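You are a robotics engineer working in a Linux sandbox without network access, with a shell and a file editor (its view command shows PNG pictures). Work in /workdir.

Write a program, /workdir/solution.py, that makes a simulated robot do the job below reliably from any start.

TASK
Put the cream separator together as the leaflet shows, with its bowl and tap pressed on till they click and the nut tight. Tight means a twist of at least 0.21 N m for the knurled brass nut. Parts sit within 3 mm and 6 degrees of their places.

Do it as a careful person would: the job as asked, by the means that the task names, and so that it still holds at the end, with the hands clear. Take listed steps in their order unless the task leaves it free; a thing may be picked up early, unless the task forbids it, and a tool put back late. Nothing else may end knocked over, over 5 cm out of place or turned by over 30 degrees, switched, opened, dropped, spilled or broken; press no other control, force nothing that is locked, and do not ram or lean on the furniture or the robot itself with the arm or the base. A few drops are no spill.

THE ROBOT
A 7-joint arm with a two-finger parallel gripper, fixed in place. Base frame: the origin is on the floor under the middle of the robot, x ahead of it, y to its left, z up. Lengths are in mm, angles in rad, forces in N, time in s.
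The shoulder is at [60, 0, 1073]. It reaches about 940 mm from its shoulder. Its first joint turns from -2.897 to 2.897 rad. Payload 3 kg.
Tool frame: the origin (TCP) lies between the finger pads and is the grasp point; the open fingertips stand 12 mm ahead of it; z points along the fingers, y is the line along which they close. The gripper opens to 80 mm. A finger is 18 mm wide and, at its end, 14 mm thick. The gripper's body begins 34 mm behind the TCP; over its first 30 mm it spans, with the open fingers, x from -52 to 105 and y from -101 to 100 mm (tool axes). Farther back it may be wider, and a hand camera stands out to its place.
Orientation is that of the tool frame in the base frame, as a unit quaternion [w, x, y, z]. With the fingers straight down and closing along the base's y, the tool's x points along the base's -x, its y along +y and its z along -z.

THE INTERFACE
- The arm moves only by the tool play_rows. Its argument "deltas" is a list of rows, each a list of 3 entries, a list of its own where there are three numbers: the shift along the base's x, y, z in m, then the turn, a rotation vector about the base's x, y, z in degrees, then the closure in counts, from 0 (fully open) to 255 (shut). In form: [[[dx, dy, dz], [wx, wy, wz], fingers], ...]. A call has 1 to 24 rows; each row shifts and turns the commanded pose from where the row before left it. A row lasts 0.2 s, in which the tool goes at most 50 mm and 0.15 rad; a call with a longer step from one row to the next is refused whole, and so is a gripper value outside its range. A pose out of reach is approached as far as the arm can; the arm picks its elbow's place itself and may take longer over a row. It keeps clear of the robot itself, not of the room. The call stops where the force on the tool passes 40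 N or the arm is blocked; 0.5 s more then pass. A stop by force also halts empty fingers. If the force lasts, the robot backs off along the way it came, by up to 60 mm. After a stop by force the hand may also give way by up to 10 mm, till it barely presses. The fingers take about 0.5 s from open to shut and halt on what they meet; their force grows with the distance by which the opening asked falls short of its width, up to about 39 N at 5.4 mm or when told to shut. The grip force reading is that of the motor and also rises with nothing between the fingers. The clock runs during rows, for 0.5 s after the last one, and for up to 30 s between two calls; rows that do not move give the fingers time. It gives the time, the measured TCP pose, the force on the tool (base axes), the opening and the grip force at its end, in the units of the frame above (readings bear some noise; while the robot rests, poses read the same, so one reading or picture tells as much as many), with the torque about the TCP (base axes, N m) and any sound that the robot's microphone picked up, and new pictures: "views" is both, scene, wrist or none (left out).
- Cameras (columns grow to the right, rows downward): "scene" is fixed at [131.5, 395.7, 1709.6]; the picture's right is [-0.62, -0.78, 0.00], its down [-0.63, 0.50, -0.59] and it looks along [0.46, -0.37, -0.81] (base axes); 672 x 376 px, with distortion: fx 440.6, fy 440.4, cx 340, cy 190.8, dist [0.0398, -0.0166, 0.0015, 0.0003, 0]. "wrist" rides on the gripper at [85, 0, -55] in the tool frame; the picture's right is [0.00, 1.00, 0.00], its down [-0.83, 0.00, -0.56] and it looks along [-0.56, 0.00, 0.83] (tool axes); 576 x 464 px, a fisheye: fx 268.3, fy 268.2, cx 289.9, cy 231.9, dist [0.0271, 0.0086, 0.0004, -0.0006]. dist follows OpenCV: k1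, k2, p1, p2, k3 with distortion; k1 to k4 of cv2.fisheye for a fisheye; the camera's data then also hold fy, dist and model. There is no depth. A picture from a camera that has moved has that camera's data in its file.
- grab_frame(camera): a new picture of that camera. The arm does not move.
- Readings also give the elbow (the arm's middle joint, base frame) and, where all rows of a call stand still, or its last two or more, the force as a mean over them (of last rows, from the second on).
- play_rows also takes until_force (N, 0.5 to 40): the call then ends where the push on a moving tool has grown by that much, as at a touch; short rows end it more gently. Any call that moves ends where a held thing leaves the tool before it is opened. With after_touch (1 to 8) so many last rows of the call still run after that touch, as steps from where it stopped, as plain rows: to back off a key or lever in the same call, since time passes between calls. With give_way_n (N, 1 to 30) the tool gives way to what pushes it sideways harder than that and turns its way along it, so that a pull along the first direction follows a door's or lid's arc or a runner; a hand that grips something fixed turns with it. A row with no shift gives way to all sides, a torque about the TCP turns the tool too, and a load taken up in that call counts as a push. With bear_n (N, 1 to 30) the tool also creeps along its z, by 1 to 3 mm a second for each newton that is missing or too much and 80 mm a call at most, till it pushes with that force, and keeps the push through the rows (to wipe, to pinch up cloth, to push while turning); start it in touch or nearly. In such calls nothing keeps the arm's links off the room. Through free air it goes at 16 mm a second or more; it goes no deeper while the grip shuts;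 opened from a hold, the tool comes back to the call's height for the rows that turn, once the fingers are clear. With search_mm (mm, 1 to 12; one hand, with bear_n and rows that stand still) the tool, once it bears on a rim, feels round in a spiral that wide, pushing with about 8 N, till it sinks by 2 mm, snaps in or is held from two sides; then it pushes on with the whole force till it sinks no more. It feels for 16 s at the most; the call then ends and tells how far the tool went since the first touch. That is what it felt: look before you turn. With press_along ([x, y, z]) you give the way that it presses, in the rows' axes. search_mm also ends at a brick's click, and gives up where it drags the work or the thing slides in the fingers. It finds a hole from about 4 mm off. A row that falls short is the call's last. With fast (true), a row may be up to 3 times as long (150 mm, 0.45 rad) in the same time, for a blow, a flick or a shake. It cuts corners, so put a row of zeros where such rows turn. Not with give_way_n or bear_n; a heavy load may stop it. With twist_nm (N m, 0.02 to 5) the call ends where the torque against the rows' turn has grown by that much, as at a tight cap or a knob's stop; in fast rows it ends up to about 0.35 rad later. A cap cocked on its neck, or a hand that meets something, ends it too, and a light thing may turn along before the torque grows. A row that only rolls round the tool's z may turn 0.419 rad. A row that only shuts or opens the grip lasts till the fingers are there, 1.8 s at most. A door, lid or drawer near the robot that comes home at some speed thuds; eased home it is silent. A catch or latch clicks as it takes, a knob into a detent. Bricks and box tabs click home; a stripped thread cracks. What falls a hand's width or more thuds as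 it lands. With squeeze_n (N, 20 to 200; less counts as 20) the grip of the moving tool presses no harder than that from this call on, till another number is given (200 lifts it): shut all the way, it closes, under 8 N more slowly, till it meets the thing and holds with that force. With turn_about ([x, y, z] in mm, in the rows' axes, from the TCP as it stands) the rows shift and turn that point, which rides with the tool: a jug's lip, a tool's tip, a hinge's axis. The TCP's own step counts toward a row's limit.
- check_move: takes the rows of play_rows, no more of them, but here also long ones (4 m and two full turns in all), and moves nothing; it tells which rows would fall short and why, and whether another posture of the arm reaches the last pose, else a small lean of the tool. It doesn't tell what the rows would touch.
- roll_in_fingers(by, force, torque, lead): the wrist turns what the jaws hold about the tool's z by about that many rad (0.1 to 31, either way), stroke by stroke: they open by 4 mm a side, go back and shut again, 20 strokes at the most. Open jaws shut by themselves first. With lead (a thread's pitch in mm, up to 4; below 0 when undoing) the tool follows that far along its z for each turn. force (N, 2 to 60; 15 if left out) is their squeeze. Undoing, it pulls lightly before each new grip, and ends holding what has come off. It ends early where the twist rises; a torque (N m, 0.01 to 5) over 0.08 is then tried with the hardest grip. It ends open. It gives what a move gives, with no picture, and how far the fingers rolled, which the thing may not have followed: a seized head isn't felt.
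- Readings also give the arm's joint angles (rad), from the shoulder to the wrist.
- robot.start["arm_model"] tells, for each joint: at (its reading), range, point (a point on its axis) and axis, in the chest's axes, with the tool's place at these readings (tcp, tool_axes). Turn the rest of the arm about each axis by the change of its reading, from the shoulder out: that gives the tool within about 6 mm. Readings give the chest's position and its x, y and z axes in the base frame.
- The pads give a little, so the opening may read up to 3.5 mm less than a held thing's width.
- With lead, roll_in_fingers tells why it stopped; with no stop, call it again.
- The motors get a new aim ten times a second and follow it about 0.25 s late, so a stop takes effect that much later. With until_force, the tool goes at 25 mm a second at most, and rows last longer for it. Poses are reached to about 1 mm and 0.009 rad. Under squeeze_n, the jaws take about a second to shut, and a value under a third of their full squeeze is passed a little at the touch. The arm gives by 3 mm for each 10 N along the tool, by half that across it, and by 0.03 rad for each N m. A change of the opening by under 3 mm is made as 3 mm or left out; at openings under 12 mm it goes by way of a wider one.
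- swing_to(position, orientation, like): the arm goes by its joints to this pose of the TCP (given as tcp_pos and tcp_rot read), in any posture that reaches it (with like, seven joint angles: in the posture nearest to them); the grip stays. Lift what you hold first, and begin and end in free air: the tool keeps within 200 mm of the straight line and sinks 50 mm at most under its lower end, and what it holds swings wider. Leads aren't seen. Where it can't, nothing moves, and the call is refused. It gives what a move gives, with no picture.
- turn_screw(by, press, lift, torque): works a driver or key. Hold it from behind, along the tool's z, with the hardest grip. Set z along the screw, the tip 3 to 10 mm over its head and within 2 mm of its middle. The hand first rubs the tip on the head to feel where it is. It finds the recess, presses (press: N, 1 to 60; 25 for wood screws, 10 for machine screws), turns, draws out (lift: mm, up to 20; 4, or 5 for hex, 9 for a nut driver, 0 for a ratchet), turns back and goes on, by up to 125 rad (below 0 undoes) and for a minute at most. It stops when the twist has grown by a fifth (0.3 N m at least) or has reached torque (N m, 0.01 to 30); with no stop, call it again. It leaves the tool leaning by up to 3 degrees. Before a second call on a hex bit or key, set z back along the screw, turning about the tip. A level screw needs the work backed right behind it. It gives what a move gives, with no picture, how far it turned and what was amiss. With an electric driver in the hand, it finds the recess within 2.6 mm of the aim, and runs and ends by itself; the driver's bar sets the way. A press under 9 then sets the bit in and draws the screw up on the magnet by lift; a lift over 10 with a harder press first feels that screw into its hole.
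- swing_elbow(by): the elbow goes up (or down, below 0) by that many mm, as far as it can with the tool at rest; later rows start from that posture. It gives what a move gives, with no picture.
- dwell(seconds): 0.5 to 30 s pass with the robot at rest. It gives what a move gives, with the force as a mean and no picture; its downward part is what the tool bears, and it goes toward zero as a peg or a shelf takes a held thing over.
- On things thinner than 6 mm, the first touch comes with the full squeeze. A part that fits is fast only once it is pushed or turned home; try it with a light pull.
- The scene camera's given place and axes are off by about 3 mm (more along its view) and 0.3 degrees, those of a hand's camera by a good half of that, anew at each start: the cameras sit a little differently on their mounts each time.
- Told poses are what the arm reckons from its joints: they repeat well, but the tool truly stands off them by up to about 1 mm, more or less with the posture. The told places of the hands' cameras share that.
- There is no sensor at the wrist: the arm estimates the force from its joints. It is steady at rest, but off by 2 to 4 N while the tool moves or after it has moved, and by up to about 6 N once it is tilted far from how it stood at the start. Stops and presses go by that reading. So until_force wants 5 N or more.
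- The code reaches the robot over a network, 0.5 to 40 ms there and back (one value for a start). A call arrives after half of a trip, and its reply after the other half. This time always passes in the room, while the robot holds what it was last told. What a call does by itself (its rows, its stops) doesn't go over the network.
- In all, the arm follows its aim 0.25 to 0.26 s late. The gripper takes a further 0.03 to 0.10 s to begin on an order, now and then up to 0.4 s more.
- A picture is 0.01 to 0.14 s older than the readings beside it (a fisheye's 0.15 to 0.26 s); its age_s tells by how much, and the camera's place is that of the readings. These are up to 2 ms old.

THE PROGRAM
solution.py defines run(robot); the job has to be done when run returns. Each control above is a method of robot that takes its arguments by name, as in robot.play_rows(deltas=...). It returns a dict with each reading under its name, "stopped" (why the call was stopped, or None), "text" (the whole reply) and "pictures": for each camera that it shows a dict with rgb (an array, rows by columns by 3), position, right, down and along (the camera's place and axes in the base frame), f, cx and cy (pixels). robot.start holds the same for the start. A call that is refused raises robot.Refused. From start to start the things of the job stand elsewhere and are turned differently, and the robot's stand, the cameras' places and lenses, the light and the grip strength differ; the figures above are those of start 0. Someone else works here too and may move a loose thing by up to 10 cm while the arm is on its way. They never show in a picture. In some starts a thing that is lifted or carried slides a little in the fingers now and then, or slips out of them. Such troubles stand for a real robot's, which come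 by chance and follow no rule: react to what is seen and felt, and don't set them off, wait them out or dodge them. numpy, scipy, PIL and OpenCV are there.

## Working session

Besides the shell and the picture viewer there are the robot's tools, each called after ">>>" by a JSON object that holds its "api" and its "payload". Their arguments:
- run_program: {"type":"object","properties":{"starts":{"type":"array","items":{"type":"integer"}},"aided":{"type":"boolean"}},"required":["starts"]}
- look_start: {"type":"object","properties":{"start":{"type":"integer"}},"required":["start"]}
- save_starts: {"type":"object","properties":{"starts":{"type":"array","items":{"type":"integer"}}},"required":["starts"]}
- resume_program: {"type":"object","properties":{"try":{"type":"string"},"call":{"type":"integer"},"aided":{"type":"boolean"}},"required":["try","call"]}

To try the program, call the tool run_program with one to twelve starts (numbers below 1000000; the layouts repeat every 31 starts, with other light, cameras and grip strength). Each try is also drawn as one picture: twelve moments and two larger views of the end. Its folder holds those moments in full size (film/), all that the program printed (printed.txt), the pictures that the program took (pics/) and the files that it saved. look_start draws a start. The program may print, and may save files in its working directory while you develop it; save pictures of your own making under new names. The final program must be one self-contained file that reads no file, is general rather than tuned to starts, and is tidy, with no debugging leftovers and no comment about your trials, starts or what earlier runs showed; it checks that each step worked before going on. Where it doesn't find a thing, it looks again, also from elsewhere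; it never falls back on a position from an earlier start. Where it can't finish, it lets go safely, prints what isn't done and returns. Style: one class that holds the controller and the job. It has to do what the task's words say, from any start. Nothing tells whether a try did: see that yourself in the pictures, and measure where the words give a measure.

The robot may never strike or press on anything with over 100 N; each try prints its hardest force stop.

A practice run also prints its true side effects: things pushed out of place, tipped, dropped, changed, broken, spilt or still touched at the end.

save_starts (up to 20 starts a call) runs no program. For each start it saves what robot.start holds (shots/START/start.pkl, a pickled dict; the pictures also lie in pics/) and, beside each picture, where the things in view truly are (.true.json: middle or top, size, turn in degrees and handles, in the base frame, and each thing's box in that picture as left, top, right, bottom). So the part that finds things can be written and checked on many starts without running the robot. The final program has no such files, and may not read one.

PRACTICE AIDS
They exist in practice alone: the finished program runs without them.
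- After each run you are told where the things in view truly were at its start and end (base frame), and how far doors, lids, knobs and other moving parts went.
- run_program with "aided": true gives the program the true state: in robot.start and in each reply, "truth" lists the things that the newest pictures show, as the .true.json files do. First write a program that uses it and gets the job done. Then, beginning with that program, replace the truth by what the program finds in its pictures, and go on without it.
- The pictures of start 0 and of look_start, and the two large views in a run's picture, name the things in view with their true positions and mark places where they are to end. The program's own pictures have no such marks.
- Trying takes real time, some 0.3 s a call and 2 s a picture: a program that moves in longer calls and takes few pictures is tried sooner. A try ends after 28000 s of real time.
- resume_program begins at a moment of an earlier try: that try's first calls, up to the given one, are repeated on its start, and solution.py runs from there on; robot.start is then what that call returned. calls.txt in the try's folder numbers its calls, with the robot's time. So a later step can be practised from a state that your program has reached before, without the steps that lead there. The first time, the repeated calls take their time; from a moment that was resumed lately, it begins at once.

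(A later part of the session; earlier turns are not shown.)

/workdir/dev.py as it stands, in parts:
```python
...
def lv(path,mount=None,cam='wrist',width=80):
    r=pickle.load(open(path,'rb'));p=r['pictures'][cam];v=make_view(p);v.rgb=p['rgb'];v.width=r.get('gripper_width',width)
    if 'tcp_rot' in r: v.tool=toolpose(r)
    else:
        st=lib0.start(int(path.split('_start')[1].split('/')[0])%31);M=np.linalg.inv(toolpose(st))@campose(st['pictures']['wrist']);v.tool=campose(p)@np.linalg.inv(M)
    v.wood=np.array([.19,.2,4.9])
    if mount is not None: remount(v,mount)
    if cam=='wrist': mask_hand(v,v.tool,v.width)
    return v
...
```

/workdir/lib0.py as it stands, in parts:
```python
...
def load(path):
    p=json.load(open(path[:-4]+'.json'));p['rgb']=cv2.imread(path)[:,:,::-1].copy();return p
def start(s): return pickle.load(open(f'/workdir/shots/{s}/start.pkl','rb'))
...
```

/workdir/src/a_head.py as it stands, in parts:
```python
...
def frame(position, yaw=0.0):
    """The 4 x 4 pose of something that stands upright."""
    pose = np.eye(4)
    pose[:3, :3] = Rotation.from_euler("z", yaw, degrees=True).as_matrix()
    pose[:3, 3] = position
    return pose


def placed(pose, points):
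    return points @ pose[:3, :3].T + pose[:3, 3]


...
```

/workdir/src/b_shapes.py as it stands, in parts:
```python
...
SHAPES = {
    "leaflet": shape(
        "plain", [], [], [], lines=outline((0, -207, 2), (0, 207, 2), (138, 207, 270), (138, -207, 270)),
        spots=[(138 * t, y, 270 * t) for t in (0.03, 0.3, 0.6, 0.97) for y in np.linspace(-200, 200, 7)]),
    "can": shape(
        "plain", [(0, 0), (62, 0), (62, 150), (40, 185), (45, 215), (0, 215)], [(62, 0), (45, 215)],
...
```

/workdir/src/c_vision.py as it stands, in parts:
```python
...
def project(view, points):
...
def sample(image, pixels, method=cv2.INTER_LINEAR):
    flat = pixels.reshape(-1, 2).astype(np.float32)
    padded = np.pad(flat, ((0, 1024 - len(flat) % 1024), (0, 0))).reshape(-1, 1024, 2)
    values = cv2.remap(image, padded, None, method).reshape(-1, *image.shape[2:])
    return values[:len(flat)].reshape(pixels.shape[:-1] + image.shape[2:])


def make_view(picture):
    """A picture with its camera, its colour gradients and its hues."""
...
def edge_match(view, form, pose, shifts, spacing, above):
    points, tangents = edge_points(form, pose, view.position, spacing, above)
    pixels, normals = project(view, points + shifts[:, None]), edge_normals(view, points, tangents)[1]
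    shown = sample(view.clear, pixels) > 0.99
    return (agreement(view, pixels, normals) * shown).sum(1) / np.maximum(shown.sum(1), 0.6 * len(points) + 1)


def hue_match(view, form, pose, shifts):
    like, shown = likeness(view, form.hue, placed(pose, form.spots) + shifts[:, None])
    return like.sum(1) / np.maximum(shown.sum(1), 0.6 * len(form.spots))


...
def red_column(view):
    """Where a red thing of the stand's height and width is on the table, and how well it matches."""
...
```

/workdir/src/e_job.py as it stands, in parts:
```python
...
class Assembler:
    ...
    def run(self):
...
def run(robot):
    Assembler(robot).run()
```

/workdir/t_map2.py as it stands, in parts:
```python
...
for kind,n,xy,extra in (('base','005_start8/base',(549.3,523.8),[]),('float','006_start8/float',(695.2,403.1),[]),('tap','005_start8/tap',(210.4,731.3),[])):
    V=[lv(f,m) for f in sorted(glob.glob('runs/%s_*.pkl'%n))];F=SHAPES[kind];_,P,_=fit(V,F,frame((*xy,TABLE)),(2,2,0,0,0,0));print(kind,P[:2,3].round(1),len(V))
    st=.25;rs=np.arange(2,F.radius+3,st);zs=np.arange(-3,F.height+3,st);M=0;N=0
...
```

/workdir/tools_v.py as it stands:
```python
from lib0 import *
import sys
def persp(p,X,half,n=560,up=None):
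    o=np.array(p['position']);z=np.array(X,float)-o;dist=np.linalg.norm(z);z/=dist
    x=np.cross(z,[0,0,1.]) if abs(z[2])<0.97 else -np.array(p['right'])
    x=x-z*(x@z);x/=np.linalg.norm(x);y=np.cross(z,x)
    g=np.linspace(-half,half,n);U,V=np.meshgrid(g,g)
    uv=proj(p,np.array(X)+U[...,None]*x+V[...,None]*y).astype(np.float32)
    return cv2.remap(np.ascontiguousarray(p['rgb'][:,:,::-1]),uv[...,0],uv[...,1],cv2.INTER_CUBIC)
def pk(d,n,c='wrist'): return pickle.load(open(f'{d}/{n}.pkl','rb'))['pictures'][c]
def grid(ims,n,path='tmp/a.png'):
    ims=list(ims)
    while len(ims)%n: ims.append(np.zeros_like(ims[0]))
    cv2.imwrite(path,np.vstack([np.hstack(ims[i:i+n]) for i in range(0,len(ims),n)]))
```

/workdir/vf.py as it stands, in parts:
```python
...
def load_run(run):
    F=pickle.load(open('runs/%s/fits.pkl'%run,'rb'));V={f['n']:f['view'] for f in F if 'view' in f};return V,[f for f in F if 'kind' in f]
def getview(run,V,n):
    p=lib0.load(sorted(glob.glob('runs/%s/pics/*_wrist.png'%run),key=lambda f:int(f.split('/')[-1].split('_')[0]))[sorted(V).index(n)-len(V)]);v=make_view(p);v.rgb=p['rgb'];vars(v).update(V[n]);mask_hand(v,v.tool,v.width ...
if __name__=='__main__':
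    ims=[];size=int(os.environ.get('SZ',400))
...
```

View /workdir/tmp/a.png

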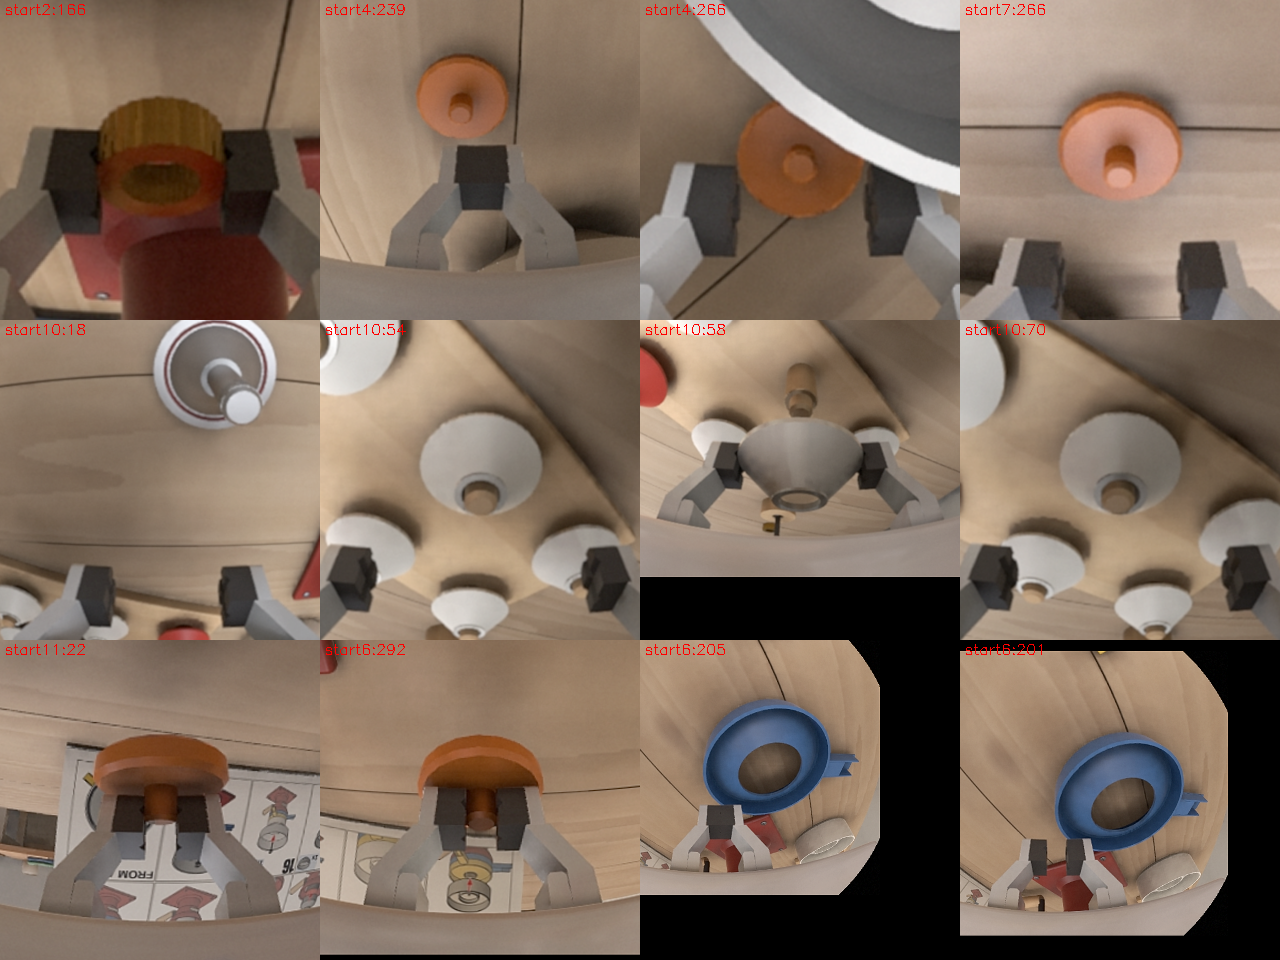

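```bash
cd /workdir && SZ=400 C=3 Z=2.8 python3 vf.py 014_start6:314,319,265 014_start11:290 014_start3:277 014_start0:268
```

```text
(no output)
```

View /workdir/tmp/a.png

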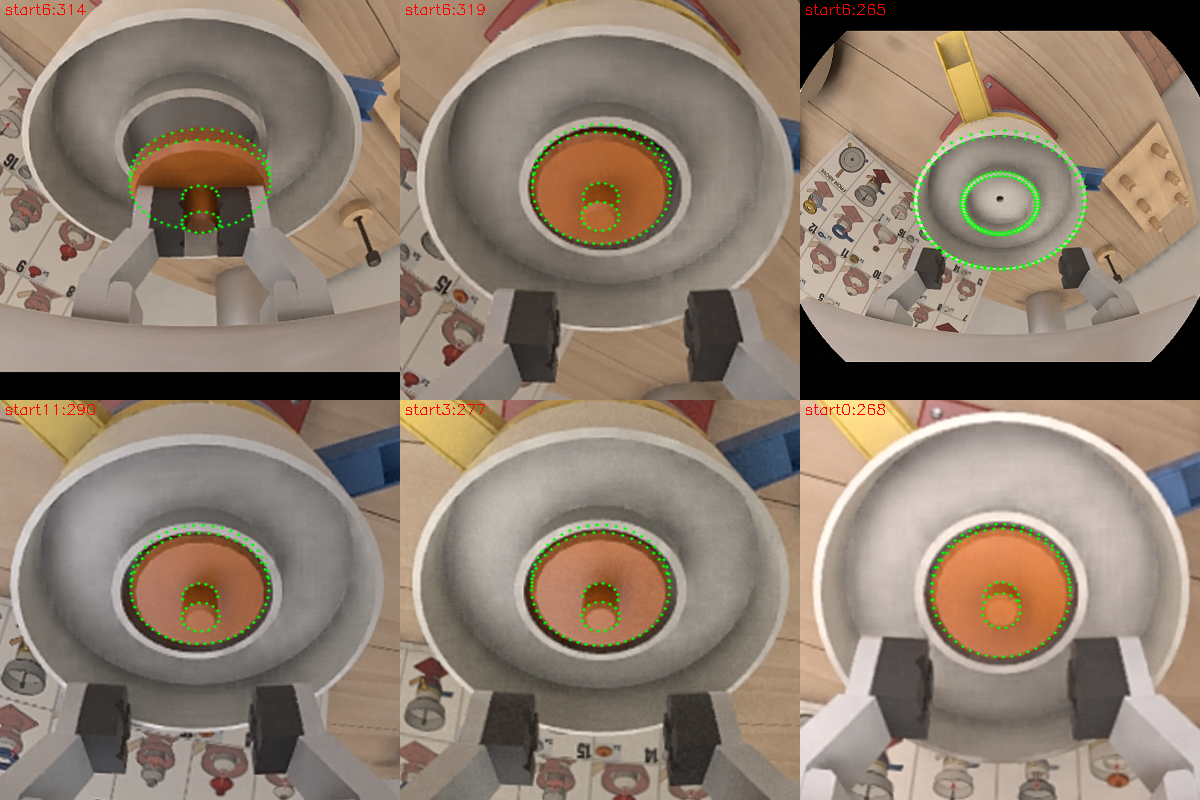

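```bash
cd /workdir && cat > t_edge.py <<'E'
from vf import *
import collections
from multiprocessing import Pool
def one(run):
    V,F=load_run(run);out=[]
    for f in F:
        if not f['kind']: continue
        v=getview(run,V,f['n']);form=SHAPES[f['kind'][0]]
        mode='held' if f['basis'] is not None else 'table' if f['spread'][2]==0 else 'seated'
        e=edge_match(v,form,f['pose'],np.zeros((1,3)),3,f['above'])[0];h=hue_match(v,form,f['pose'],np.zeros((1,3)))[0]
        out.append((f['kind'][0],mode,round(float(e),2),round(float(h),2),run[9:],f['n']))
    return out
if __name__=='__main__':
    R=collections.defaultdict(list)
    for o in Pool(8).map(one,[os.path.basename(p) for p in glob.glob('runs/%s_*'%sys.argv[1])]):
        for x in o: R[x[:2]].append(x[2:])
    for k,v in R.items():
        v.sort();print(k,len(v),'med %.2f'%np.median([x[0] for x in v]),' '.join('%.2f/%.1f(s%s:%d)'%x for x in v[:5]))
E
nproc; python3 t_edge.py 014
```

```text
2
('base', 'table') 14 med 0.81 0.04/0.0(s10:18) 0.68/0.5(s3:18) 0.79/0.7(s2:18) 0.79/0.9(s5:18) 0.81/0.6(s10:30)
('base', 'held') 25 med 0.80 0.16/0.3(s3:23) 0.69/0.5(s7:38) 0.69/0.7(s7:42) 0.71/0.7(s1:22) 0.73/0.4(s2:22)
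('base', 'seated') 12 med 0.85 0.83/0.5(s7:54) 0.83/0.6(s6:39) 0.84/0.5(s10:50) 0.85/0.6(s11:70) 0.85/0.7(s0:38)
('white disc', 'table') 59 med 0.79 0.75/0.7(s0:59) 0.76/0.6(s7:58) 0.76/0.6(s2:110) 0.76/0.6(s1:93) 0.76/0.7(s1:76)
('white disc', 'held') 112 med 0.70 0.55/0.8(s1:67) 0.58/0.8(s3:136) 0.61/0.7(s1:118) 0.61/1.0(s4:103) 0.62/0.5(s1:80)
('white disc', 'seated') 55 med 0.63 0.56/0.8(s7:88) 0.57/0.8(s4:91) 0.57/0.9(s4:74) 0.58/0.7(s7:105) 0.58/0.8(s0:89)
('red disc', 'table') 11 med 0.83 0.82/1.0(s12:128) 0.83/0.9(s1:127) 0.83/0.9(s9:129) 0.83/0.9(s6:128) 0.83/1.0(s5:129)
('red disc', 'held') 22 med 0.74 0.64/0.7(s3:153) 0.70/0.7(s1:135) 0.72/0.6(s5:137) 0.72/0.7(s12:136) 0.72/0.8(s0:135)
('red disc', 'seated') 11 med 0.70 0.67/0.8(s9:142) 0.68/0.8(s0:140) 0.70/0.7(s11:172) 0.70/0.7(s7:156) 0.70/0.8(s1:140)
('hood', 'table') 13 med 0.72 0.12/0.0(s12:145) 0.13/0.0(s5:146) 0.68/0.8(s5:159) 0.70/0.8(s1:144) 0.70/0.8(s6:146)
('hood', 'held') 23 med 0.75 0.65/0.9(s4:150) 0.67/0.8(s7:168) 0.67/0.8(s2:148) 0.69/0.9(s1:148) 0.70/0.9(s5:163)
('hood', 'seated') 11 med 0.83 0.79/0.9(s0:157) 0.81/0.9(s1:157) 0.81/0.9(s9:159) 0.82/0.9(s6:159) 0.83/0.7(s7:174)
('nut', 'table') 19 med 0.82 0.00/0.0(s2:196) 0.79/0.8(s3:181) 0.81/0.9(s11:205) 0.81/0.9(s7:178) 0.82/0.7(s7:192)
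('nut', 'held') 29 med 0.74 0.61/0.7(s2:217) 0.61/1.0(s12:182) 0.62/0.8(s7:182) 0.63/1.0(s0:183) 0.64/0.7(s1:165)
('nut', 'seated') 11 med 0.84 0.75/1.0(s2:226) 0.79/1.0(s4:180) 0.81/1.0(s5:197) 0.82/1.0(s1:191) 0.83/1.0(s12:191)
('blue spout', 'table') 13 med 0.92 0.87/0.9(s6:184) 0.87/0.9(s6:201) 0.90/0.9(s6:218) 0.91/0.9(s3:202) 0.91/0.9(s7:213)
('blue spout', 'held') 25 med 0.80 0.07/0.1(s6:188) 0.08/0.2(s6:205) 0.71/0.8(s4:192) 0.71/0.8(s1:203) 0.72/0.8(s2:238)
('blue spout', 'seated') 11 med 0.77 0.75/0.8(s4:197) 0.76/0.7(s2:243) 0.76/0.8(s12:208) 0.76/0.8(s1:208) 0.77/0.8(s3:215)
('yellow spout', 'table') 11 med 0.89 0.87/0.9(s0:213) 0.89/0.9(s2:247) 0.89/0.9(s1:212) 0.89/0.9(s11:243) 0.89/0.9(s12:212)
('yellow spout', 'held') 22 med 0.81 0.74/0.8(s0:217) 0.78/0.7(s1:216) 0.78/0.7(s1:220) 0.78/0.8(s11:247) 0.78/0.9(s12:216)
('yellow spout', 'seated') 11 med 0.84 0.82/0.8(s5:231) 0.82/0.8(s1:225) 0.83/0.8(s0:226) 0.83/0.9(s7:245) 0.84/0.9(s11:256)
('chamber', 'table') 11 med 0.92 0.87/1.0(s2:264) 0.91/1.0(s7:249) 0.91/1.0(s4:218) 0.91/1.0(s9:233) 0.92/1.0(s3:236)
('chamber', 'held') 22 med 0.73 0.69/1.0(s11:268) 0.69/1.0(s0:238) 0.69/1.0(s12:237) 0.70/1.0(s5:243) 0.70/1.0(s6:260)
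('chamber', 'seated') 11 med 0.90 0.84/1.0(s2:277) 0.86/1.0(s0:243) 0.88/1.0(s4:231) 0.88/1.0(s5:248) 0.89/1.0(s7:262)
('float', 'table') 21 med 0.78 0.12/0.0(s4:252) 0.54/0.6(s4:284) 0.61/0.6(s4:266) 0.76/0.0(s7:294) 0.76/0.0(s7:279)
('float', 'held') 29 med 0.70 -0.06/0.1(s4:239) 0.30/0.3(s4:288) 0.36/0.2(s11:22) 0.39/0.3(s4:270) 0.46/0.6(s12:250)
('float', 'seated') 9 med 0.85 0.70/0.9(s12:259) 0.80/0.2(s3:277) 0.80/0.5(s11:290) 0.83/0.9(s1:259) 0.85/0.9(s6:319)
('tank', 'table') 9 med 0.85 0.81/1.0(s0:272) 0.83/1.0(s9:267) 0.84/1.0(s2:298) 0.85/1.0(s5:270) 0.85/1.0(s3:281)
('tank', 'held') 18 med 0.68 0.56/0.5(s5:274) 0.60/0.6(s5:278) 0.64/0.7(s12:267) 0.64/0.7(s12:271) 0.65/0.7(s0:280)
('tank', 'seated') 9 med 0.83 0.79/1.0(s9:280) 0.80/1.0(s0:285) 0.80/1.0(s6:336) 0.83/1.0(s12:276) 0.83/1.0(s2:311)
('tap', 'table') 10 med 0.78 0.72/0.6(s1:280) 0.74/0.6(s5:287) 0.75/0.5(s3:298) 0.77/0.6(s2:315) 0.78/0.8(s9:284)
('tap', 'held') 21 med 0.84 0.16/0.6(s3:302) 0.76/1.0(s0:297) 0.79/1.0(s2:323) 0.80/1.0(s1:288) 0.80/1.0(s3:322)
('tap', 'seated') 9 med 0.73 0.67/1.0(s12:298) 0.68/1.0(s11:329) 0.71/1.0(s9:303) 0.73/1.0(s0:309) 0.73/1.0(s6:359)
```

```bash
cd /workdir && python3 - <<'E'
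import re,glob,numpy as np,collections
R=collections.defaultdict(list)
for f in sorted(glob.glob('runs/014_start*/log.txt')):
    L=open(f).read().split('\n');mode='';k=0
    for l in L:
        if l[:1].isalpha(): mode=l.split()[0]
        m=re.match(r" fit \['(.*)'\] (held)? ?n(\d+) ([\d.]+) at \[(.*)\] d \[(.*)\] rot \[(.*)\] tilt (.*)",l)
        if m and mode=='release':
            kind,h,n,r,at,d,rot,t=m.groups();d=np.array(d.split(),float);k+=1
            R[k,kind].append((np.hypot(*d[:2]),d[2],float(t),float(rot.split()[2])))
for k,v in R.items():
    v=np.array(v);print(k,len(v),'off max %.1f dz %.1f..%.1f tilt max %.1f yaw %.1f..%.1f'%(v[:,0].max(),v[:,1].min(),v[:,1].max(),v[:,2].max(),v[:,3].min(),v[:,3].max()))
E
grep -h -A8 "^tighten" runs/014_start{1,2,9}/log.txt | sed 's/ q\[[^]]*\]//' | cut -c1-330 | grep roll
```

```text
(1, 'base') 12 off max 1.3 dz -1.2..-0.3 tilt max 0.4 yaw 0.0..0.0
(2, 'white disc') 11 off max 0.8 dz -2.1..-0.3 tilt max 1.9 yaw -0.0..-0.0
(3, 'white disc') 11 off max 1.3 dz -1.8..1.1 tilt max 2.9 yaw 0.0..0.0
(4, 'white disc') 11 off max 1.4 dz -1.7..-0.5 tilt max 1.1 yaw -0.0..-0.0
(5, 'white disc') 11 off max 1.4 dz -1.8..-0.8 tilt max 1.0 yaw -0.0..-0.0
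(6, 'white disc') 11 off max 1.3 dz -1.6..-0.6 tilt max 1.3 yaw 0.0..0.0
(7, 'red disc') 11 off max 1.0 dz -1.5..-0.8 tilt max 1.2 yaw -0.0..-0.0
(8, 'hood') 11 off max 1.1 dz -0.9..0.1 tilt max 0.8 yaw -0.0..-0.0
(9, 'nut') 11 off max 1.4 dz -1.6..-0.8 tilt max 0.6 yaw -0.0..-0.0
(10, 'blue spout') 11 off max 1.4 dz 0.2..0.8 tilt max 0.8 yaw -1.2..1.0
(11, 'yellow spout') 11 off max 1.1 dz -0.5..0.2 tilt max 0.3 yaw -0.2..1.3
(12, 'chamber') 11 off max 1.1 dz -0.5..-0.0 tilt max 0.3 yaw 0.0..0.0
(13, 'float') 9 off max 6.2 dz -1.5..0.7 tilt max 1.3 yaw 0.0..0.0
(14, 'tank') 9 off max 1.2 dz -0.2..1.8 tilt max 2.4 yaw -0.0..-0.0
(15, 'tap') 9 off max 1.2 dz -0.7..1.7 tilt max 2.2 yaw -0.0..-0.0
   185 322.6 roll_ [657.4, 304.3, 928.4] F[-0.4, -1.3, 1.3] Tz0.06 w42.3 g0 fingers rolled: 10.001; strokes: 4
   186 370.1 roll_ [657.5, 304.0, 926.6] F[0.3, 0.3, 0.6] Tz-0.01 w42.6 g0 fingers rolled: 10.001; strokes: 5
   187 409.8 roll_ [657.5, 303.9, 924.8] F[0.3, 0.3, 0.0] Tz0.02 w39.4 g0 fingers rolled: 10.001; strokes: 5
   188 447.0 roll_ [657.7, 303.7, 923.3] F[0.8, 0.0, 1.6] Tz0.02 w39.7 g0 fingers rolled: 7.767; strokes: 5; stopped: the twist at the wrist rose to the torque asked for
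   220 364.9 roll_ [551.4, 268.8, 927.2] F[1.7, 1.0, -0.3] Tz-0.21 w39.6 g0 fingers rolled: 10.001; strokes: 4
   221 412.5 roll_ [551.5, 268.7, 925.8] F[1.3, 1.0, 0.4] Tz-0.01 w39.6 g0 fingers rolled: 10.001; strokes: 5
   222 452.0 roll_ [551.6, 268.6, 923.3] F[0.8, 1.5, -0.1] Tz-0.22 w39.6 g0 fingers rolled: 10.001; strokes: 5
   223 488.9 roll_ [550.9, 268.8, 921.7] F[1.7, 0.2, -0.8] Tz-0.09 w39.6 g0 fingers rolled: 7.61; strokes: 5; stopped: the twist at the wrist rose to the torque asked for
   189 322.6 roll_ [410.0, 480.9, 927.6] F[-0.9, -0.5, -0.1] Tz0.00 w41.6 g0 fingers rolled: 10.001; strokes: 4
   190 369.9 roll_ [409.9, 480.2, 924.2] F[-0.3, -0.2, 0.3] Tz-0.09 w39.5 g0 fingers rolled: 10.001; strokes: 5
   191 408.9 roll_ [410.2, 480.4, 923.1] F[-0.3, -0.8, 1.2] Tz0.00 w39.5 g0 fingers rolled: 10.001; strokes: 5
   192 445.5 roll_ [410.4, 480.5, 921.9] F[-0.5, 0.5, 0.3] Tz-0.03 w39.8 g0 fingers rolled: 7.784; strokes: 5; stopped: the twist at the wrist rose to the torque asked for
```

```bash
cd /workdir && cat > solution.py <<'E'
import numpy as np
def run(robot):
    def show(tag, r):
        t = [l for l in r['text'].split('\n') if l.startswith(('fingers', 'stopped', 'heard', 'strokes'))]
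        print(tag, r['tcp_pos'], 'Tz %.3f' % r['ft_torque'][2], 'w', r['gripper_width'], 'q7', r['joint angles'][6], t)
    for t in (0.3, 0.4, 0.5):
        show(t, robot.roll_in_fingers(by=2, force=20, torque=t, lead=1.5))
    show('shut', robot.play_rows(deltas=[[[0, 0, 0], [0, 0, 0], 255]] * 3))
    for i in range(14):
        show('turn %d' % (i + 1), robot.play_rows(deltas=[[[0, 0, 0], [0, 0, -1.5], 255]] * 2 + [[[0, 0, 0], [0, 0, 0], 255]] * 2))
    show('open', robot.play_rows(deltas=[[[0, 0, 0], [0, 0, 0], 120]] * 3))
    for t in (0.7, 1.0, 1.5):
        show(t, robot.roll_in_fingers(by=2, force=20, torque=t, lead=1.5))
E
```

```text
(no output)
```

>>> {"api": "resume_program", "payload": {"try": "014_start1", "call": 188}}

```text
start 1: the program ran to its end; ended at 606 s after 22 calls; force stops 0; side effects: none; picture: runs/015_start1/film.png
truly, at the start (base frame, mm): white cone disc middle [274.0, 435.0, 779.0], turned -36.0 degrees; white cone disc middle [348.0, 381.0, 779.0], turned -36.0 degrees; white cone disc middle [423.0, 326.0, 779.0], turned -36.0 degrees; white cone disc middle [329.0, 509.0, 779.0], turned -36.0 degrees; white cone disc middle [403.0, 455.0, 779.0], turned -36.0 degrees; red top disc middle [477.0, 401.0, 784.0], turned -36.0 degrees; separator bowl hood middle [642.0, 480.0, 769.0], turned -48.0 degrees; blue skim milk spout middle [649.0, 100.0, 753.0], turned 159.0 degrees; yellow cream spout middle [819.0, -68.0, 753.0], turned 46.0 degrees; white float chamber middle [495.0, 209.0, 763.0], turned -50.0 degrees; orange float middle [736.0, 439.0, 751.0], turned 1.0 degrees; separator milk tank middle [964.0, 83.0, 785.0], turned -34.0 degrees; separator bowl base middle [228.0, 585.0, 777.0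], turned 35.0 degrees; knurled brass nut middle [556.0, 668.0, 746.0], turned 158.0 degrees; black milk tap middle [453.0, 585.0, 794.0], turned -20.0 degrees; disc holder middle [376.0, 418.0, 768.0], turned -36.0 degrees
truly, at the end (base frame, mm): separator bowl hood middle [657.0, 304.0, 878.0], turned -64.0 degrees; blue skim milk spout middle [649.0, 100.0, 753.0], turned 159.0 degrees; yellow cream spout middle [819.0, -68.0, 753.0], turned 46.0 degrees; white float chamber middle [495.0, 209.0, 763.0], turned -50.0 degrees; orange float middle [736.0, 439.0, 751.0], turned 1.0 degrees; separator milk tank middle [964.0, 83.0, 785.0], turned -34.0 degrees; separator bowl base middle [657.0, 304.0, 881.0], turned -176.0 degrees; knurled brass nut middle [657.0, 304.0, 913.0], turned 78.0 degrees; cream separator crank middle [737.0, 384.0, 777.0], turned to 0.0 degrees (shut 0.0, open 360.0); cream separator leaflet middle [915.0, 493.0, 873.0], turned -50.0 degrees; disc holder middle [376.0, 418.0, 768.0], turned -36.0 degrees; tap holder middle [453.0, 585.0, 751.0], turned -20.0 degrees
truly, parts that move: cream separator crank turns from 0 (shut) to 360 (open) degrees: 0 at the start, 0 to 0 on the way, 0 at the end
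0.3 [657.3, 304.0, 923.4] Tz 0.060 w 39.7 q7 1.861 ['fingers rolled: 2.007', 'strokes: 2']
0.4 [657.5, 303.5, 923.4] Tz 0.140 w 41.8 q7 1.756 ['fingers rolled: 2.007', 'strokes: 2']
0.5 [657.5, 303.6, 923.4] Tz 0.110 w 40.6 q7 1.648 ['fingers rolled: 2.007', 'strokes: 2']
shut [657.5, 303.6, 923.4] Tz -0.010 w 25.2 q7 1.651 []
turn 1 [657.5, 303.7, 923.4] Tz 0.360 w 25.2 q7 1.691 []
turn 2 [657.4, 303.8, 923.4] Tz 0.380 w 25.2 q7 1.737 []
turn 3 [657.4, 303.9, 923.4] Tz 0.560 w 25.2 q7 1.784 []
turn 4 [657.3, 304.1, 923.4] Tz 0.480 w 25.5 q7 1.833 []
turn 5 [657.3, 303.6, 923.4] Tz 0.500 w 25.8 q7 1.881 []
turn 6 [657.3, 303.5, 923.4] Tz 0.380 w 26.1 q7 1.93 []
turn 7 [657.4, 303.4, 923.4] Tz 0.400 w 26.4 q7 1.979 []
turn 8 [657.3, 303.8, 923.4] Tz 0.350 w 26.7 q7 2.03 []
turn 9 [657.3, 303.8, 923.4] Tz 0.250 w 27.0 q7 2.065 []
turn 10 [657.2, 303.5, 923.4] Tz 0.230 w 27.0 q7 2.063 []
turn 11 [657.3, 303.7, 923.4] Tz 0.280 w 27.0 q7 2.072 []
turn 12 [657.2, 303.7, 923.4] Tz 0.110 w 27.0 q7 2.068 []
turn 13 [657.2, 303.7, 923.4] Tz 0.180 w 26.7 q7 2.066 []
turn 14 [657.2, 303.6, 923.4] Tz -0.010 w 26.4 q7 2.079 []
open [658.1, 304.0, 923.4] Tz 0.010 w 42.6 q7 2.079 []
0.7 [657.6, 303.8, 923.0] Tz -0.050 w 42.3 q7 1.066 ['fingers rolled: 1.937', 'strokes: 4', 'stopped: it turns too hard, or the strokes slip, at about 0.47 N m']
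1.0 [657.8, 303.7, 923.3] Tz 0.110 w 41.8 q7 1.009 ['fingers rolled: 1.937', 'strokes: 4', 'stopped: it turns too hard, or the strokes slip, at about 0.60 N m']
1.5 [657.3, 303.8, 923.7] Tz 0.110 w 40.9 q7 1.918 ['fingers rolled: 2.007', 'strokes: 2']
```

```bash
cd /workdir && cat > solution.py <<'E'
def run(robot):
    robot.play_rows(deltas=[[[0, 0, 0.02], [0, 0, 0], 120]] * 3, views='both')
E
```

```text
(no output)
```

>>> {"api": "resume_program", "payload": {"try": "014_start1", "call": 188}}

```text
start 1: the program ran to its end; ended at 448 s after 1 calls; force stops 0; side effects: none; picture: runs/016_start1/film.png
truly, at the start (base frame, mm): white cone disc middle [274.0, 435.0, 779.0], turned -36.0 degrees; white cone disc middle [348.0, 381.0, 779.0], turned -36.0 degrees; white cone disc middle [423.0, 326.0, 779.0], turned -36.0 degrees; white cone disc middle [329.0, 509.0, 779.0], turned -36.0 degrees; white cone disc middle [403.0, 455.0, 779.0], turned -36.0 degrees; red top disc middle [477.0, 401.0, 784.0], turned -36.0 degrees; separator bowl hood middle [642.0, 480.0, 769.0], turned -48.0 degrees; blue skim milk spout middle [649.0, 100.0, 753.0], turned 159.0 degrees; yellow cream spout middle [819.0, -68.0, 753.0], turned 46.0 degrees; white float chamber middle [495.0, 209.0, 763.0], turned -50.0 degrees; orange float middle [736.0, 439.0, 751.0], turned 1.0 degrees; separator milk tank middle [964.0, 83.0, 785.0], turned -34.0 degrees; separator bowl base middle [228.0, 585.0, 777.0], turned 35.0 degrees; knurled brass nut middle [556.0, 668.0, 746.0], turned 158.0 degrees; black milk tap middle [453.0, 585.0, 794.0], turned -20.0 degrees; disc holder middle [376.0, 418.0, 768.0], turned -36.0 degrees
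truly, at the end (base frame, mm): separator bowl hood middle [657.0, 304.0, 878.0], turned -63.0 degrees; blue skim milk spout middle [649.0, 100.0, 753.0], turned 159.0 degrees; yellow cream spout middle [819.0, -68.0, 753.0], turned 46.0 degrees; white float chamber middle [495.0, 209.0, 763.0], turned -50.0 degrees; orange float middle [736.0, 439.0, 751.0], turned 1.0 degrees; separator milk tank middle [964.0, 83.0, 785.0], turned -34.0 degrees; separator bowl base middle [657.0, 304.0, 881.0], turned -176.0 degrees; knurled brass nut middle [657.0, 304.0, 913.0], turned 85.0 degrees; cream separator crank middle [737.0, 384.0, 777.0], turned to 0.0 degrees (shut 0.0, open 360.0); cream separator leaflet middle [915.0, 493.0, 873.0], turned -50.0 degrees; disc holder middle [376.0, 418.0, 768.0], turned -36.0 degrees; tap holder middle [453.0, 585.0, 751.0], turned -20.0 degrees
truly, parts that move: cream separator crank turns from 0 (shut) to 360 (open) degrees: 0 at the start, 0 to 0 on the way, 0 at the end
```

```bash
cd /workdir && python3 - <<'E'
import re,glob,numpy as np,collections
for f in sorted(glob.glob('runs/014_start*/log.txt')):
    L=open(f).read().split('\n');mode='';k=0
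    for l in L:
        if l[:1].isalpha(): mode=l.split()[0]
        m=re.match(r" fit \['(.*)'\] held n(\d+) ([\d.]+) at \[(.*)\] d \[(.*)\] rot \[(.*)\] tilt (.*)",l)
        if m:
            kind,n,r,at,d,rot,t=m.groups();d=np.array(d.split(),float);rot=np.array(rot.split(),float)
            if (mode=='seat' or ('spout' not in kind and kind!='tank')) and (np.abs(d).max()>1.7 or np.abs(rot).max()>2) and float(r)>.25: print(f[9:-8],mode,kind,n,r,d,rot)
E
cat > tmp/t.py <<'E'
import sys;sys.path.insert(0,'.')
from dev import *
from t_det import tru
ims=[]
for s in (0,1,5,6,9,13,17,20,22,25,27,30):
    st=lib0.start(s);p=st['pictures']['scene'];v=make_view(p);m,pl=red_column(v)
    T=json=None
    import json
    J=json.load(open(glob.glob('shots/%d/**/*scene*.true.json'%s,recursive=True)[0]));J=J if isinstance(J,list) else J.get('things',J)
    if s==0: print(J[0] if isinstance(J,list) else J.keys())
    b=np.degrees(np.arctan2(pl[1],pl[0]-60))
    g=np.stack(np.meshgrid(np.arange(450,-300,-3.),np.arange(200,-700,-3.),[60.],indexing='ij'),-1)[:,:,0]
    im=sample(p['rgb'].astype(np.float32),project(v,placed(frame(pl,0 if s in(0,6) else 45),g)))[:,:,::-1].astype(np.uint8).copy()
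    cv2.putText(im,str(s),(4,14),0,.5,(0,0,255),1);ims.append(im)
grid(ims,4,'tmp/a.png')
E
python3 tmp/t.py
```

```text
start1 seat tap 288 0.80 [-5.7 -0.3  0.5] [-0.2  2.8 -0. ]
start1 seat tap 290 0.86 [ 5.6  0.2 -0.4] [ 0.1 -2.6  0. ]
start12 pick float 250 0.46 [-0.1  0.3  0.6] [-0.1 -3.4  0. ]
start12 seat float 254 0.53 [ 0.2 -0.3 -0.2] [-0.   3.5  0. ]
start2 seat blue spout 238 0.72 [ 0.5 -0.6 -1.7] [-1.1  2.2 -3.9]
start3 seat hood 170 0.76 [ 0.   0.1 -5.3] [ 0.  -0.1  0. ]
start3 pick float 259 0.43 [-0.1  0.2  0.7] [ 0.1 -2.2  0. ]
start3 seat float 270 0.36 [ 0.  -0.2 -4. ] [-0.2  0.4 -0. ]
start5 seat tank 278 0.55 [2.2 0.4 0.4] [0.3 1.3 2. ]
start7 pick base 38 0.61 [ 1.9  0.5 -2.2] [-0.3 -0.1 -0. ]
start7 seat blue spout 221 0.79 [ 0.2 -1.  -5.1] [-3.1 -0.8  0.5]
start9 pick nut 167 0.72 [ 0.6  0.4 -1.9] [ 0.1 -0.8 -0. ]
{'name': 'white cone disc', 'centre': [529.0, 270.0, 779.0], 'size': [58.0, 55.0, 21.0], 'yaw': -93.0, 'tilt': 0, 'foot_top_z': [769.0, 790.0], 'box': [261, 287, 287, 313]}
```

View /workdir/tmp/a.png

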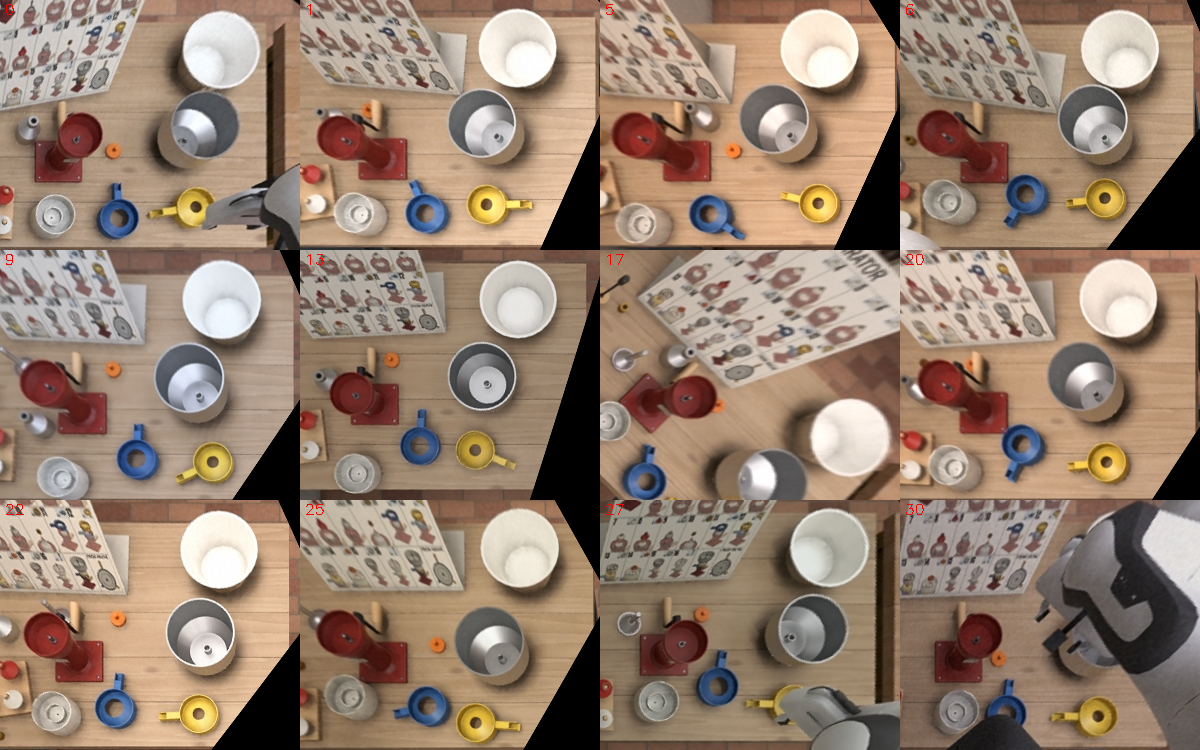

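```bash
cd /workdir && python3 - <<'E'
import re,glob,numpy as np,collections
R=collections.defaultdict(list)
for f in sorted(glob.glob('runs/014_start*/log.txt')):
    L=open(f).read().split('\n');mode='';off=None;z=None
    for l in L:
        if l[:1].isalpha():
            if mode=='seat' and off is not None and l.split()[0] in('release','press_home','tighten'): R[kind].append((z+off-740,'touch' in last))
            mode=l.split()[0];off=None
        m=re.match(r"   \d+ [\d.]+ \S+ \[(\S+), (\S+), (\S+)\]",l)
        if m: z=float(m.group(3));last=l
        m=re.match(r" fit \['(.*)'\] held n(\d+) ([\d.]+) at \[(.*)\] d",l)
        if m: kind=m.group(1);off=float(m.group(4).split()[2])-z
for k,v in R.items(): print(k,' '.join('%.1f%s'%(a,'t'*b) for a,b in v[:16]))
E
grep -h -A12 "^press_home tap" runs/014_start{1,9}/log.txt | sed 's/ q\[[^]]*\]//' | cut -c1-150;  grep -h -A9 "^press_home base" runs/014_start{9,12}/log.txt | sed 's/ q\[[^]]*\]//' | cut -c1-150
```

```text
base 105.2t 104.9t 105.4t 104.8t 104.4t 104.8t 104.7t 104.6t 104.6t 104.0t 103.7 104.7t
white disc 140.2 140.5 140.5 140.4 139.9 140.0 139.6 140.8 139.7 141.1 139.9 139.5 139.8 140.3 141.1 141.5
red disc 140.6 140.3 140.0 140.4 140.0 139.5 140.4 140.2 141.7 140.5 139.9
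hood 108.6 108.6 108.5 108.6t 108.9 108.3 108.8t 108.4 108.5t 108.7 108.2t
nut 175.5t 175.1t 175.3t 175.3t 175.6t 175.2t 175.2t 175.3t 175.5t 175.2t 175.2t
blue spout 121.5t 122.0 121.9 120.6t 121.3t 121.9 121.2 121.3t 122.4t 122.4 121.4
yellow spout 141.6t 141.7 141.9 141.6t 141.8t 142.3t 141.7 141.3t 141.5t 142.4 142.1t
chamber 162.1t 161.7t 161.7t 161.7t 162.1t 161.5 161.9t 162.1t 161.7 161.9 161.6
float 184.7t 184.3 184.4 184.3 184.7t 184.2 184.0t 184.6t 184.5t
tank 200.8 201.0 201.3 201.3t 201.2t 200.9 200.3 200.9t 200.3
tap 213.5t 213.0t 212.8 213.1 213.0t 213.1t 212.9t 214.8t 213.1t
press_home tap
   295 599.7 play_2 [658.4, 304.0, 1050.9] F[0.0, -0.5, 4.5] Tz0.14 w21.2 g40 
   296 600.7 play_2 [658.5, 304.1, 1050.8] F[-0.8, -0.8, 9.4] Tz0.14 w21.2 g40 
   297 601.6 play_2 [658.3, 304.1, 1050.8] F[-1.3, -1.4, 12.7] Tz0.16 w21.2 g40 
   298 602.6 play_2 [658.7, 304.3, 1050.7] F[-1.3, 0.1, 15.3] Tz0.14 w21.2 g39 
   299 603.5 play_2 [658.3, 303.9, 1049.9] F[-2.7, -2.8, 18.4] Tz0.10 w21.2 g40 heard: snap
   300 604.3 play_1 [658.6, 304.1, 1050.1] F[-0.4, -0.8, 1.2] Tz0.13 w21.2 g40 
release tap
   301 605.2 play_1 [657.5, 303.7, 1050.0] F[0.8, -0.3, 0.6] Tz0.06 w44.1 g0 
   302 606.4 play_3 [658.4, 303.7, 1107.1] F[0.8, 0.5, -0.7] Tz0.00 w44.1 g0 
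   303 607.1 play_1 [658.4, 303.8, 1106.9] F[0.6, 0.6, -0.4] Tz0.00 w44.1 g0 
 fit ['tap']  n303 0.82 at [658.1 303.7 951.5] d [ 0.7  0.2 -0.3] rot [ 0.  -0.1 -0. ] tilt 0.1
   304 608.2 play_2 [658.3, 303.6, 1157.2] F[-0.6, -0.3, 0.2] Tz-0.07 w44.1 g0 
--
press_home tap
   295 591.5 play_2 [410.4, 479.8, 1050.8] F[-0.7, -1.5, 4.7] Tz-0.02 w20.8 g30 
   296 592.4 play_2 [410.5, 479.9, 1050.7] F[-1.2, -2.5, 10.1] Tz-0.02 w20.8 g31 
   297 593.4 play_2 [410.6, 480.0, 1050.7] F[-1.7, -3.1, 13.8] Tz-0.04 w20.8 g31 
   298 594.3 play_2 [410.6, 480.3, 1050.6] F[-2.1, -3.5, 17.2] Tz-0.06 w20.8 g31 
   299 595.2 play_2 [410.4, 480.0, 1049.3] F[-3.6, -4.3, 21.2] Tz0.03 w20.8 g32 heard: snap
   300 596.0 play_1 [410.4, 479.6, 1049.3] F[-0.8, -0.2, 1.4] Tz0.06 w20.8 g31 
release tap
   301 596.9 play_1 [410.4, 479.7, 1049.4] F[-1.1, -0.7, 0.8] Tz0.07 w43.9 g0 
   302 598.0 play_3 [410.0, 479.3, 1107.2] F[-0.5, -1.1, -0.6] Tz-0.07 w43.9 g0 
   303 598.8 play_1 [410.0, 479.4, 1106.8] F[-0.4, -1.0, -0.3] Tz-0.08 w43.9 g0 
 fit ['tap']  n303 0.71 at [410.5 478.8 951.6] d [ 0.2 -0.6 -0.2] rot [-0.3 -0.  -0. ] tilt 0.3
   304 599.8 play_2 [410.4, 479.2, 1156.7] F[-0.6, 0.8, 0.1] Tz-0.26 w43.9 g0 
press_home base
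   31 67.0 play_2 [410.3, 479.7, 905.0] F[-2.3, -1.7, 5.9] Tz0.12 w15.6 g31 
   32 67.9 play_2 [410.3, 479.7, 904.9] F[-3.1, -2.8, 9.8] Tz0.13 w15.6 g31 
   33 68.9 play_2 [410.3, 479.8, 904.9] F[-3.9, -4.1, 13.6] Tz0.13 w15.6 g31 
   34 69.8 play_2 [410.3, 480.0, 904.8] F[-5.0, -5.7, 19.2] Tz0.14 w15.6 g31 
   35 70.7 play_2 [410.5, 480.3, 904.4] F[-5.2, -4.7, 22.6] Tz0.11 w15.6 g32 
   36 71.7 play_2 [409.7, 479.8, 903.7] F[-9.5, -10.5, 27.8] Tz0.06 w15.6 g31 heard: snap
   37 72.4 play_1 [409.7, 479.7, 903.7] F[-2.9, 0.9, 0.0] Tz0.04 w15.6 g31 
release base
   38 73.3 play_1 [411.0, 479.8, 903.8] F[-0.8, -0.7, 1.1] Tz0.05 w39.5 g0 
--
press_home base
   29 74.2 play_2 [410.2, 480.6, 904.6] F[-1.3, -0.1, 5.8] Tz0.16 w15.5 g30 
   30 75.1 play_2 [410.4, 480.9, 904.6] F[-2.1, -0.8, 9.8] Tz0.15 w15.5 g31 
   31 76.0 play_2 [410.4, 481.0, 904.5] F[-3.6, -2.4, 16.3] Tz0.15 w15.5 g30 
   32 77.0 play_2 [410.3, 481.1, 904.4] F[-2.7, -2.0, 19.2] Tz0.15 w15.5 g30 
   33 77.9 play_2 [410.3, 481.5, 904.3] F[-4.6, -2.0, 22.8] Tz0.13 w15.5 g30 
   34 78.8 play_2 [409.8, 480.8, 903.4] F[-8.6, -7.3, 27.3] Tz0.21 w15.5 g30 heard: snap
   35 79.5 play_1 [409.8, 480.8, 903.4] F[-2.2, 1.5, -0.2] Tz0.18 w15.5 g30 
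release base
   36 80.4 play_1 [409.8, 480.9, 904.6] F[-1.9, 0.3, 0.6] Tz0.09 w39.4 g0 
```

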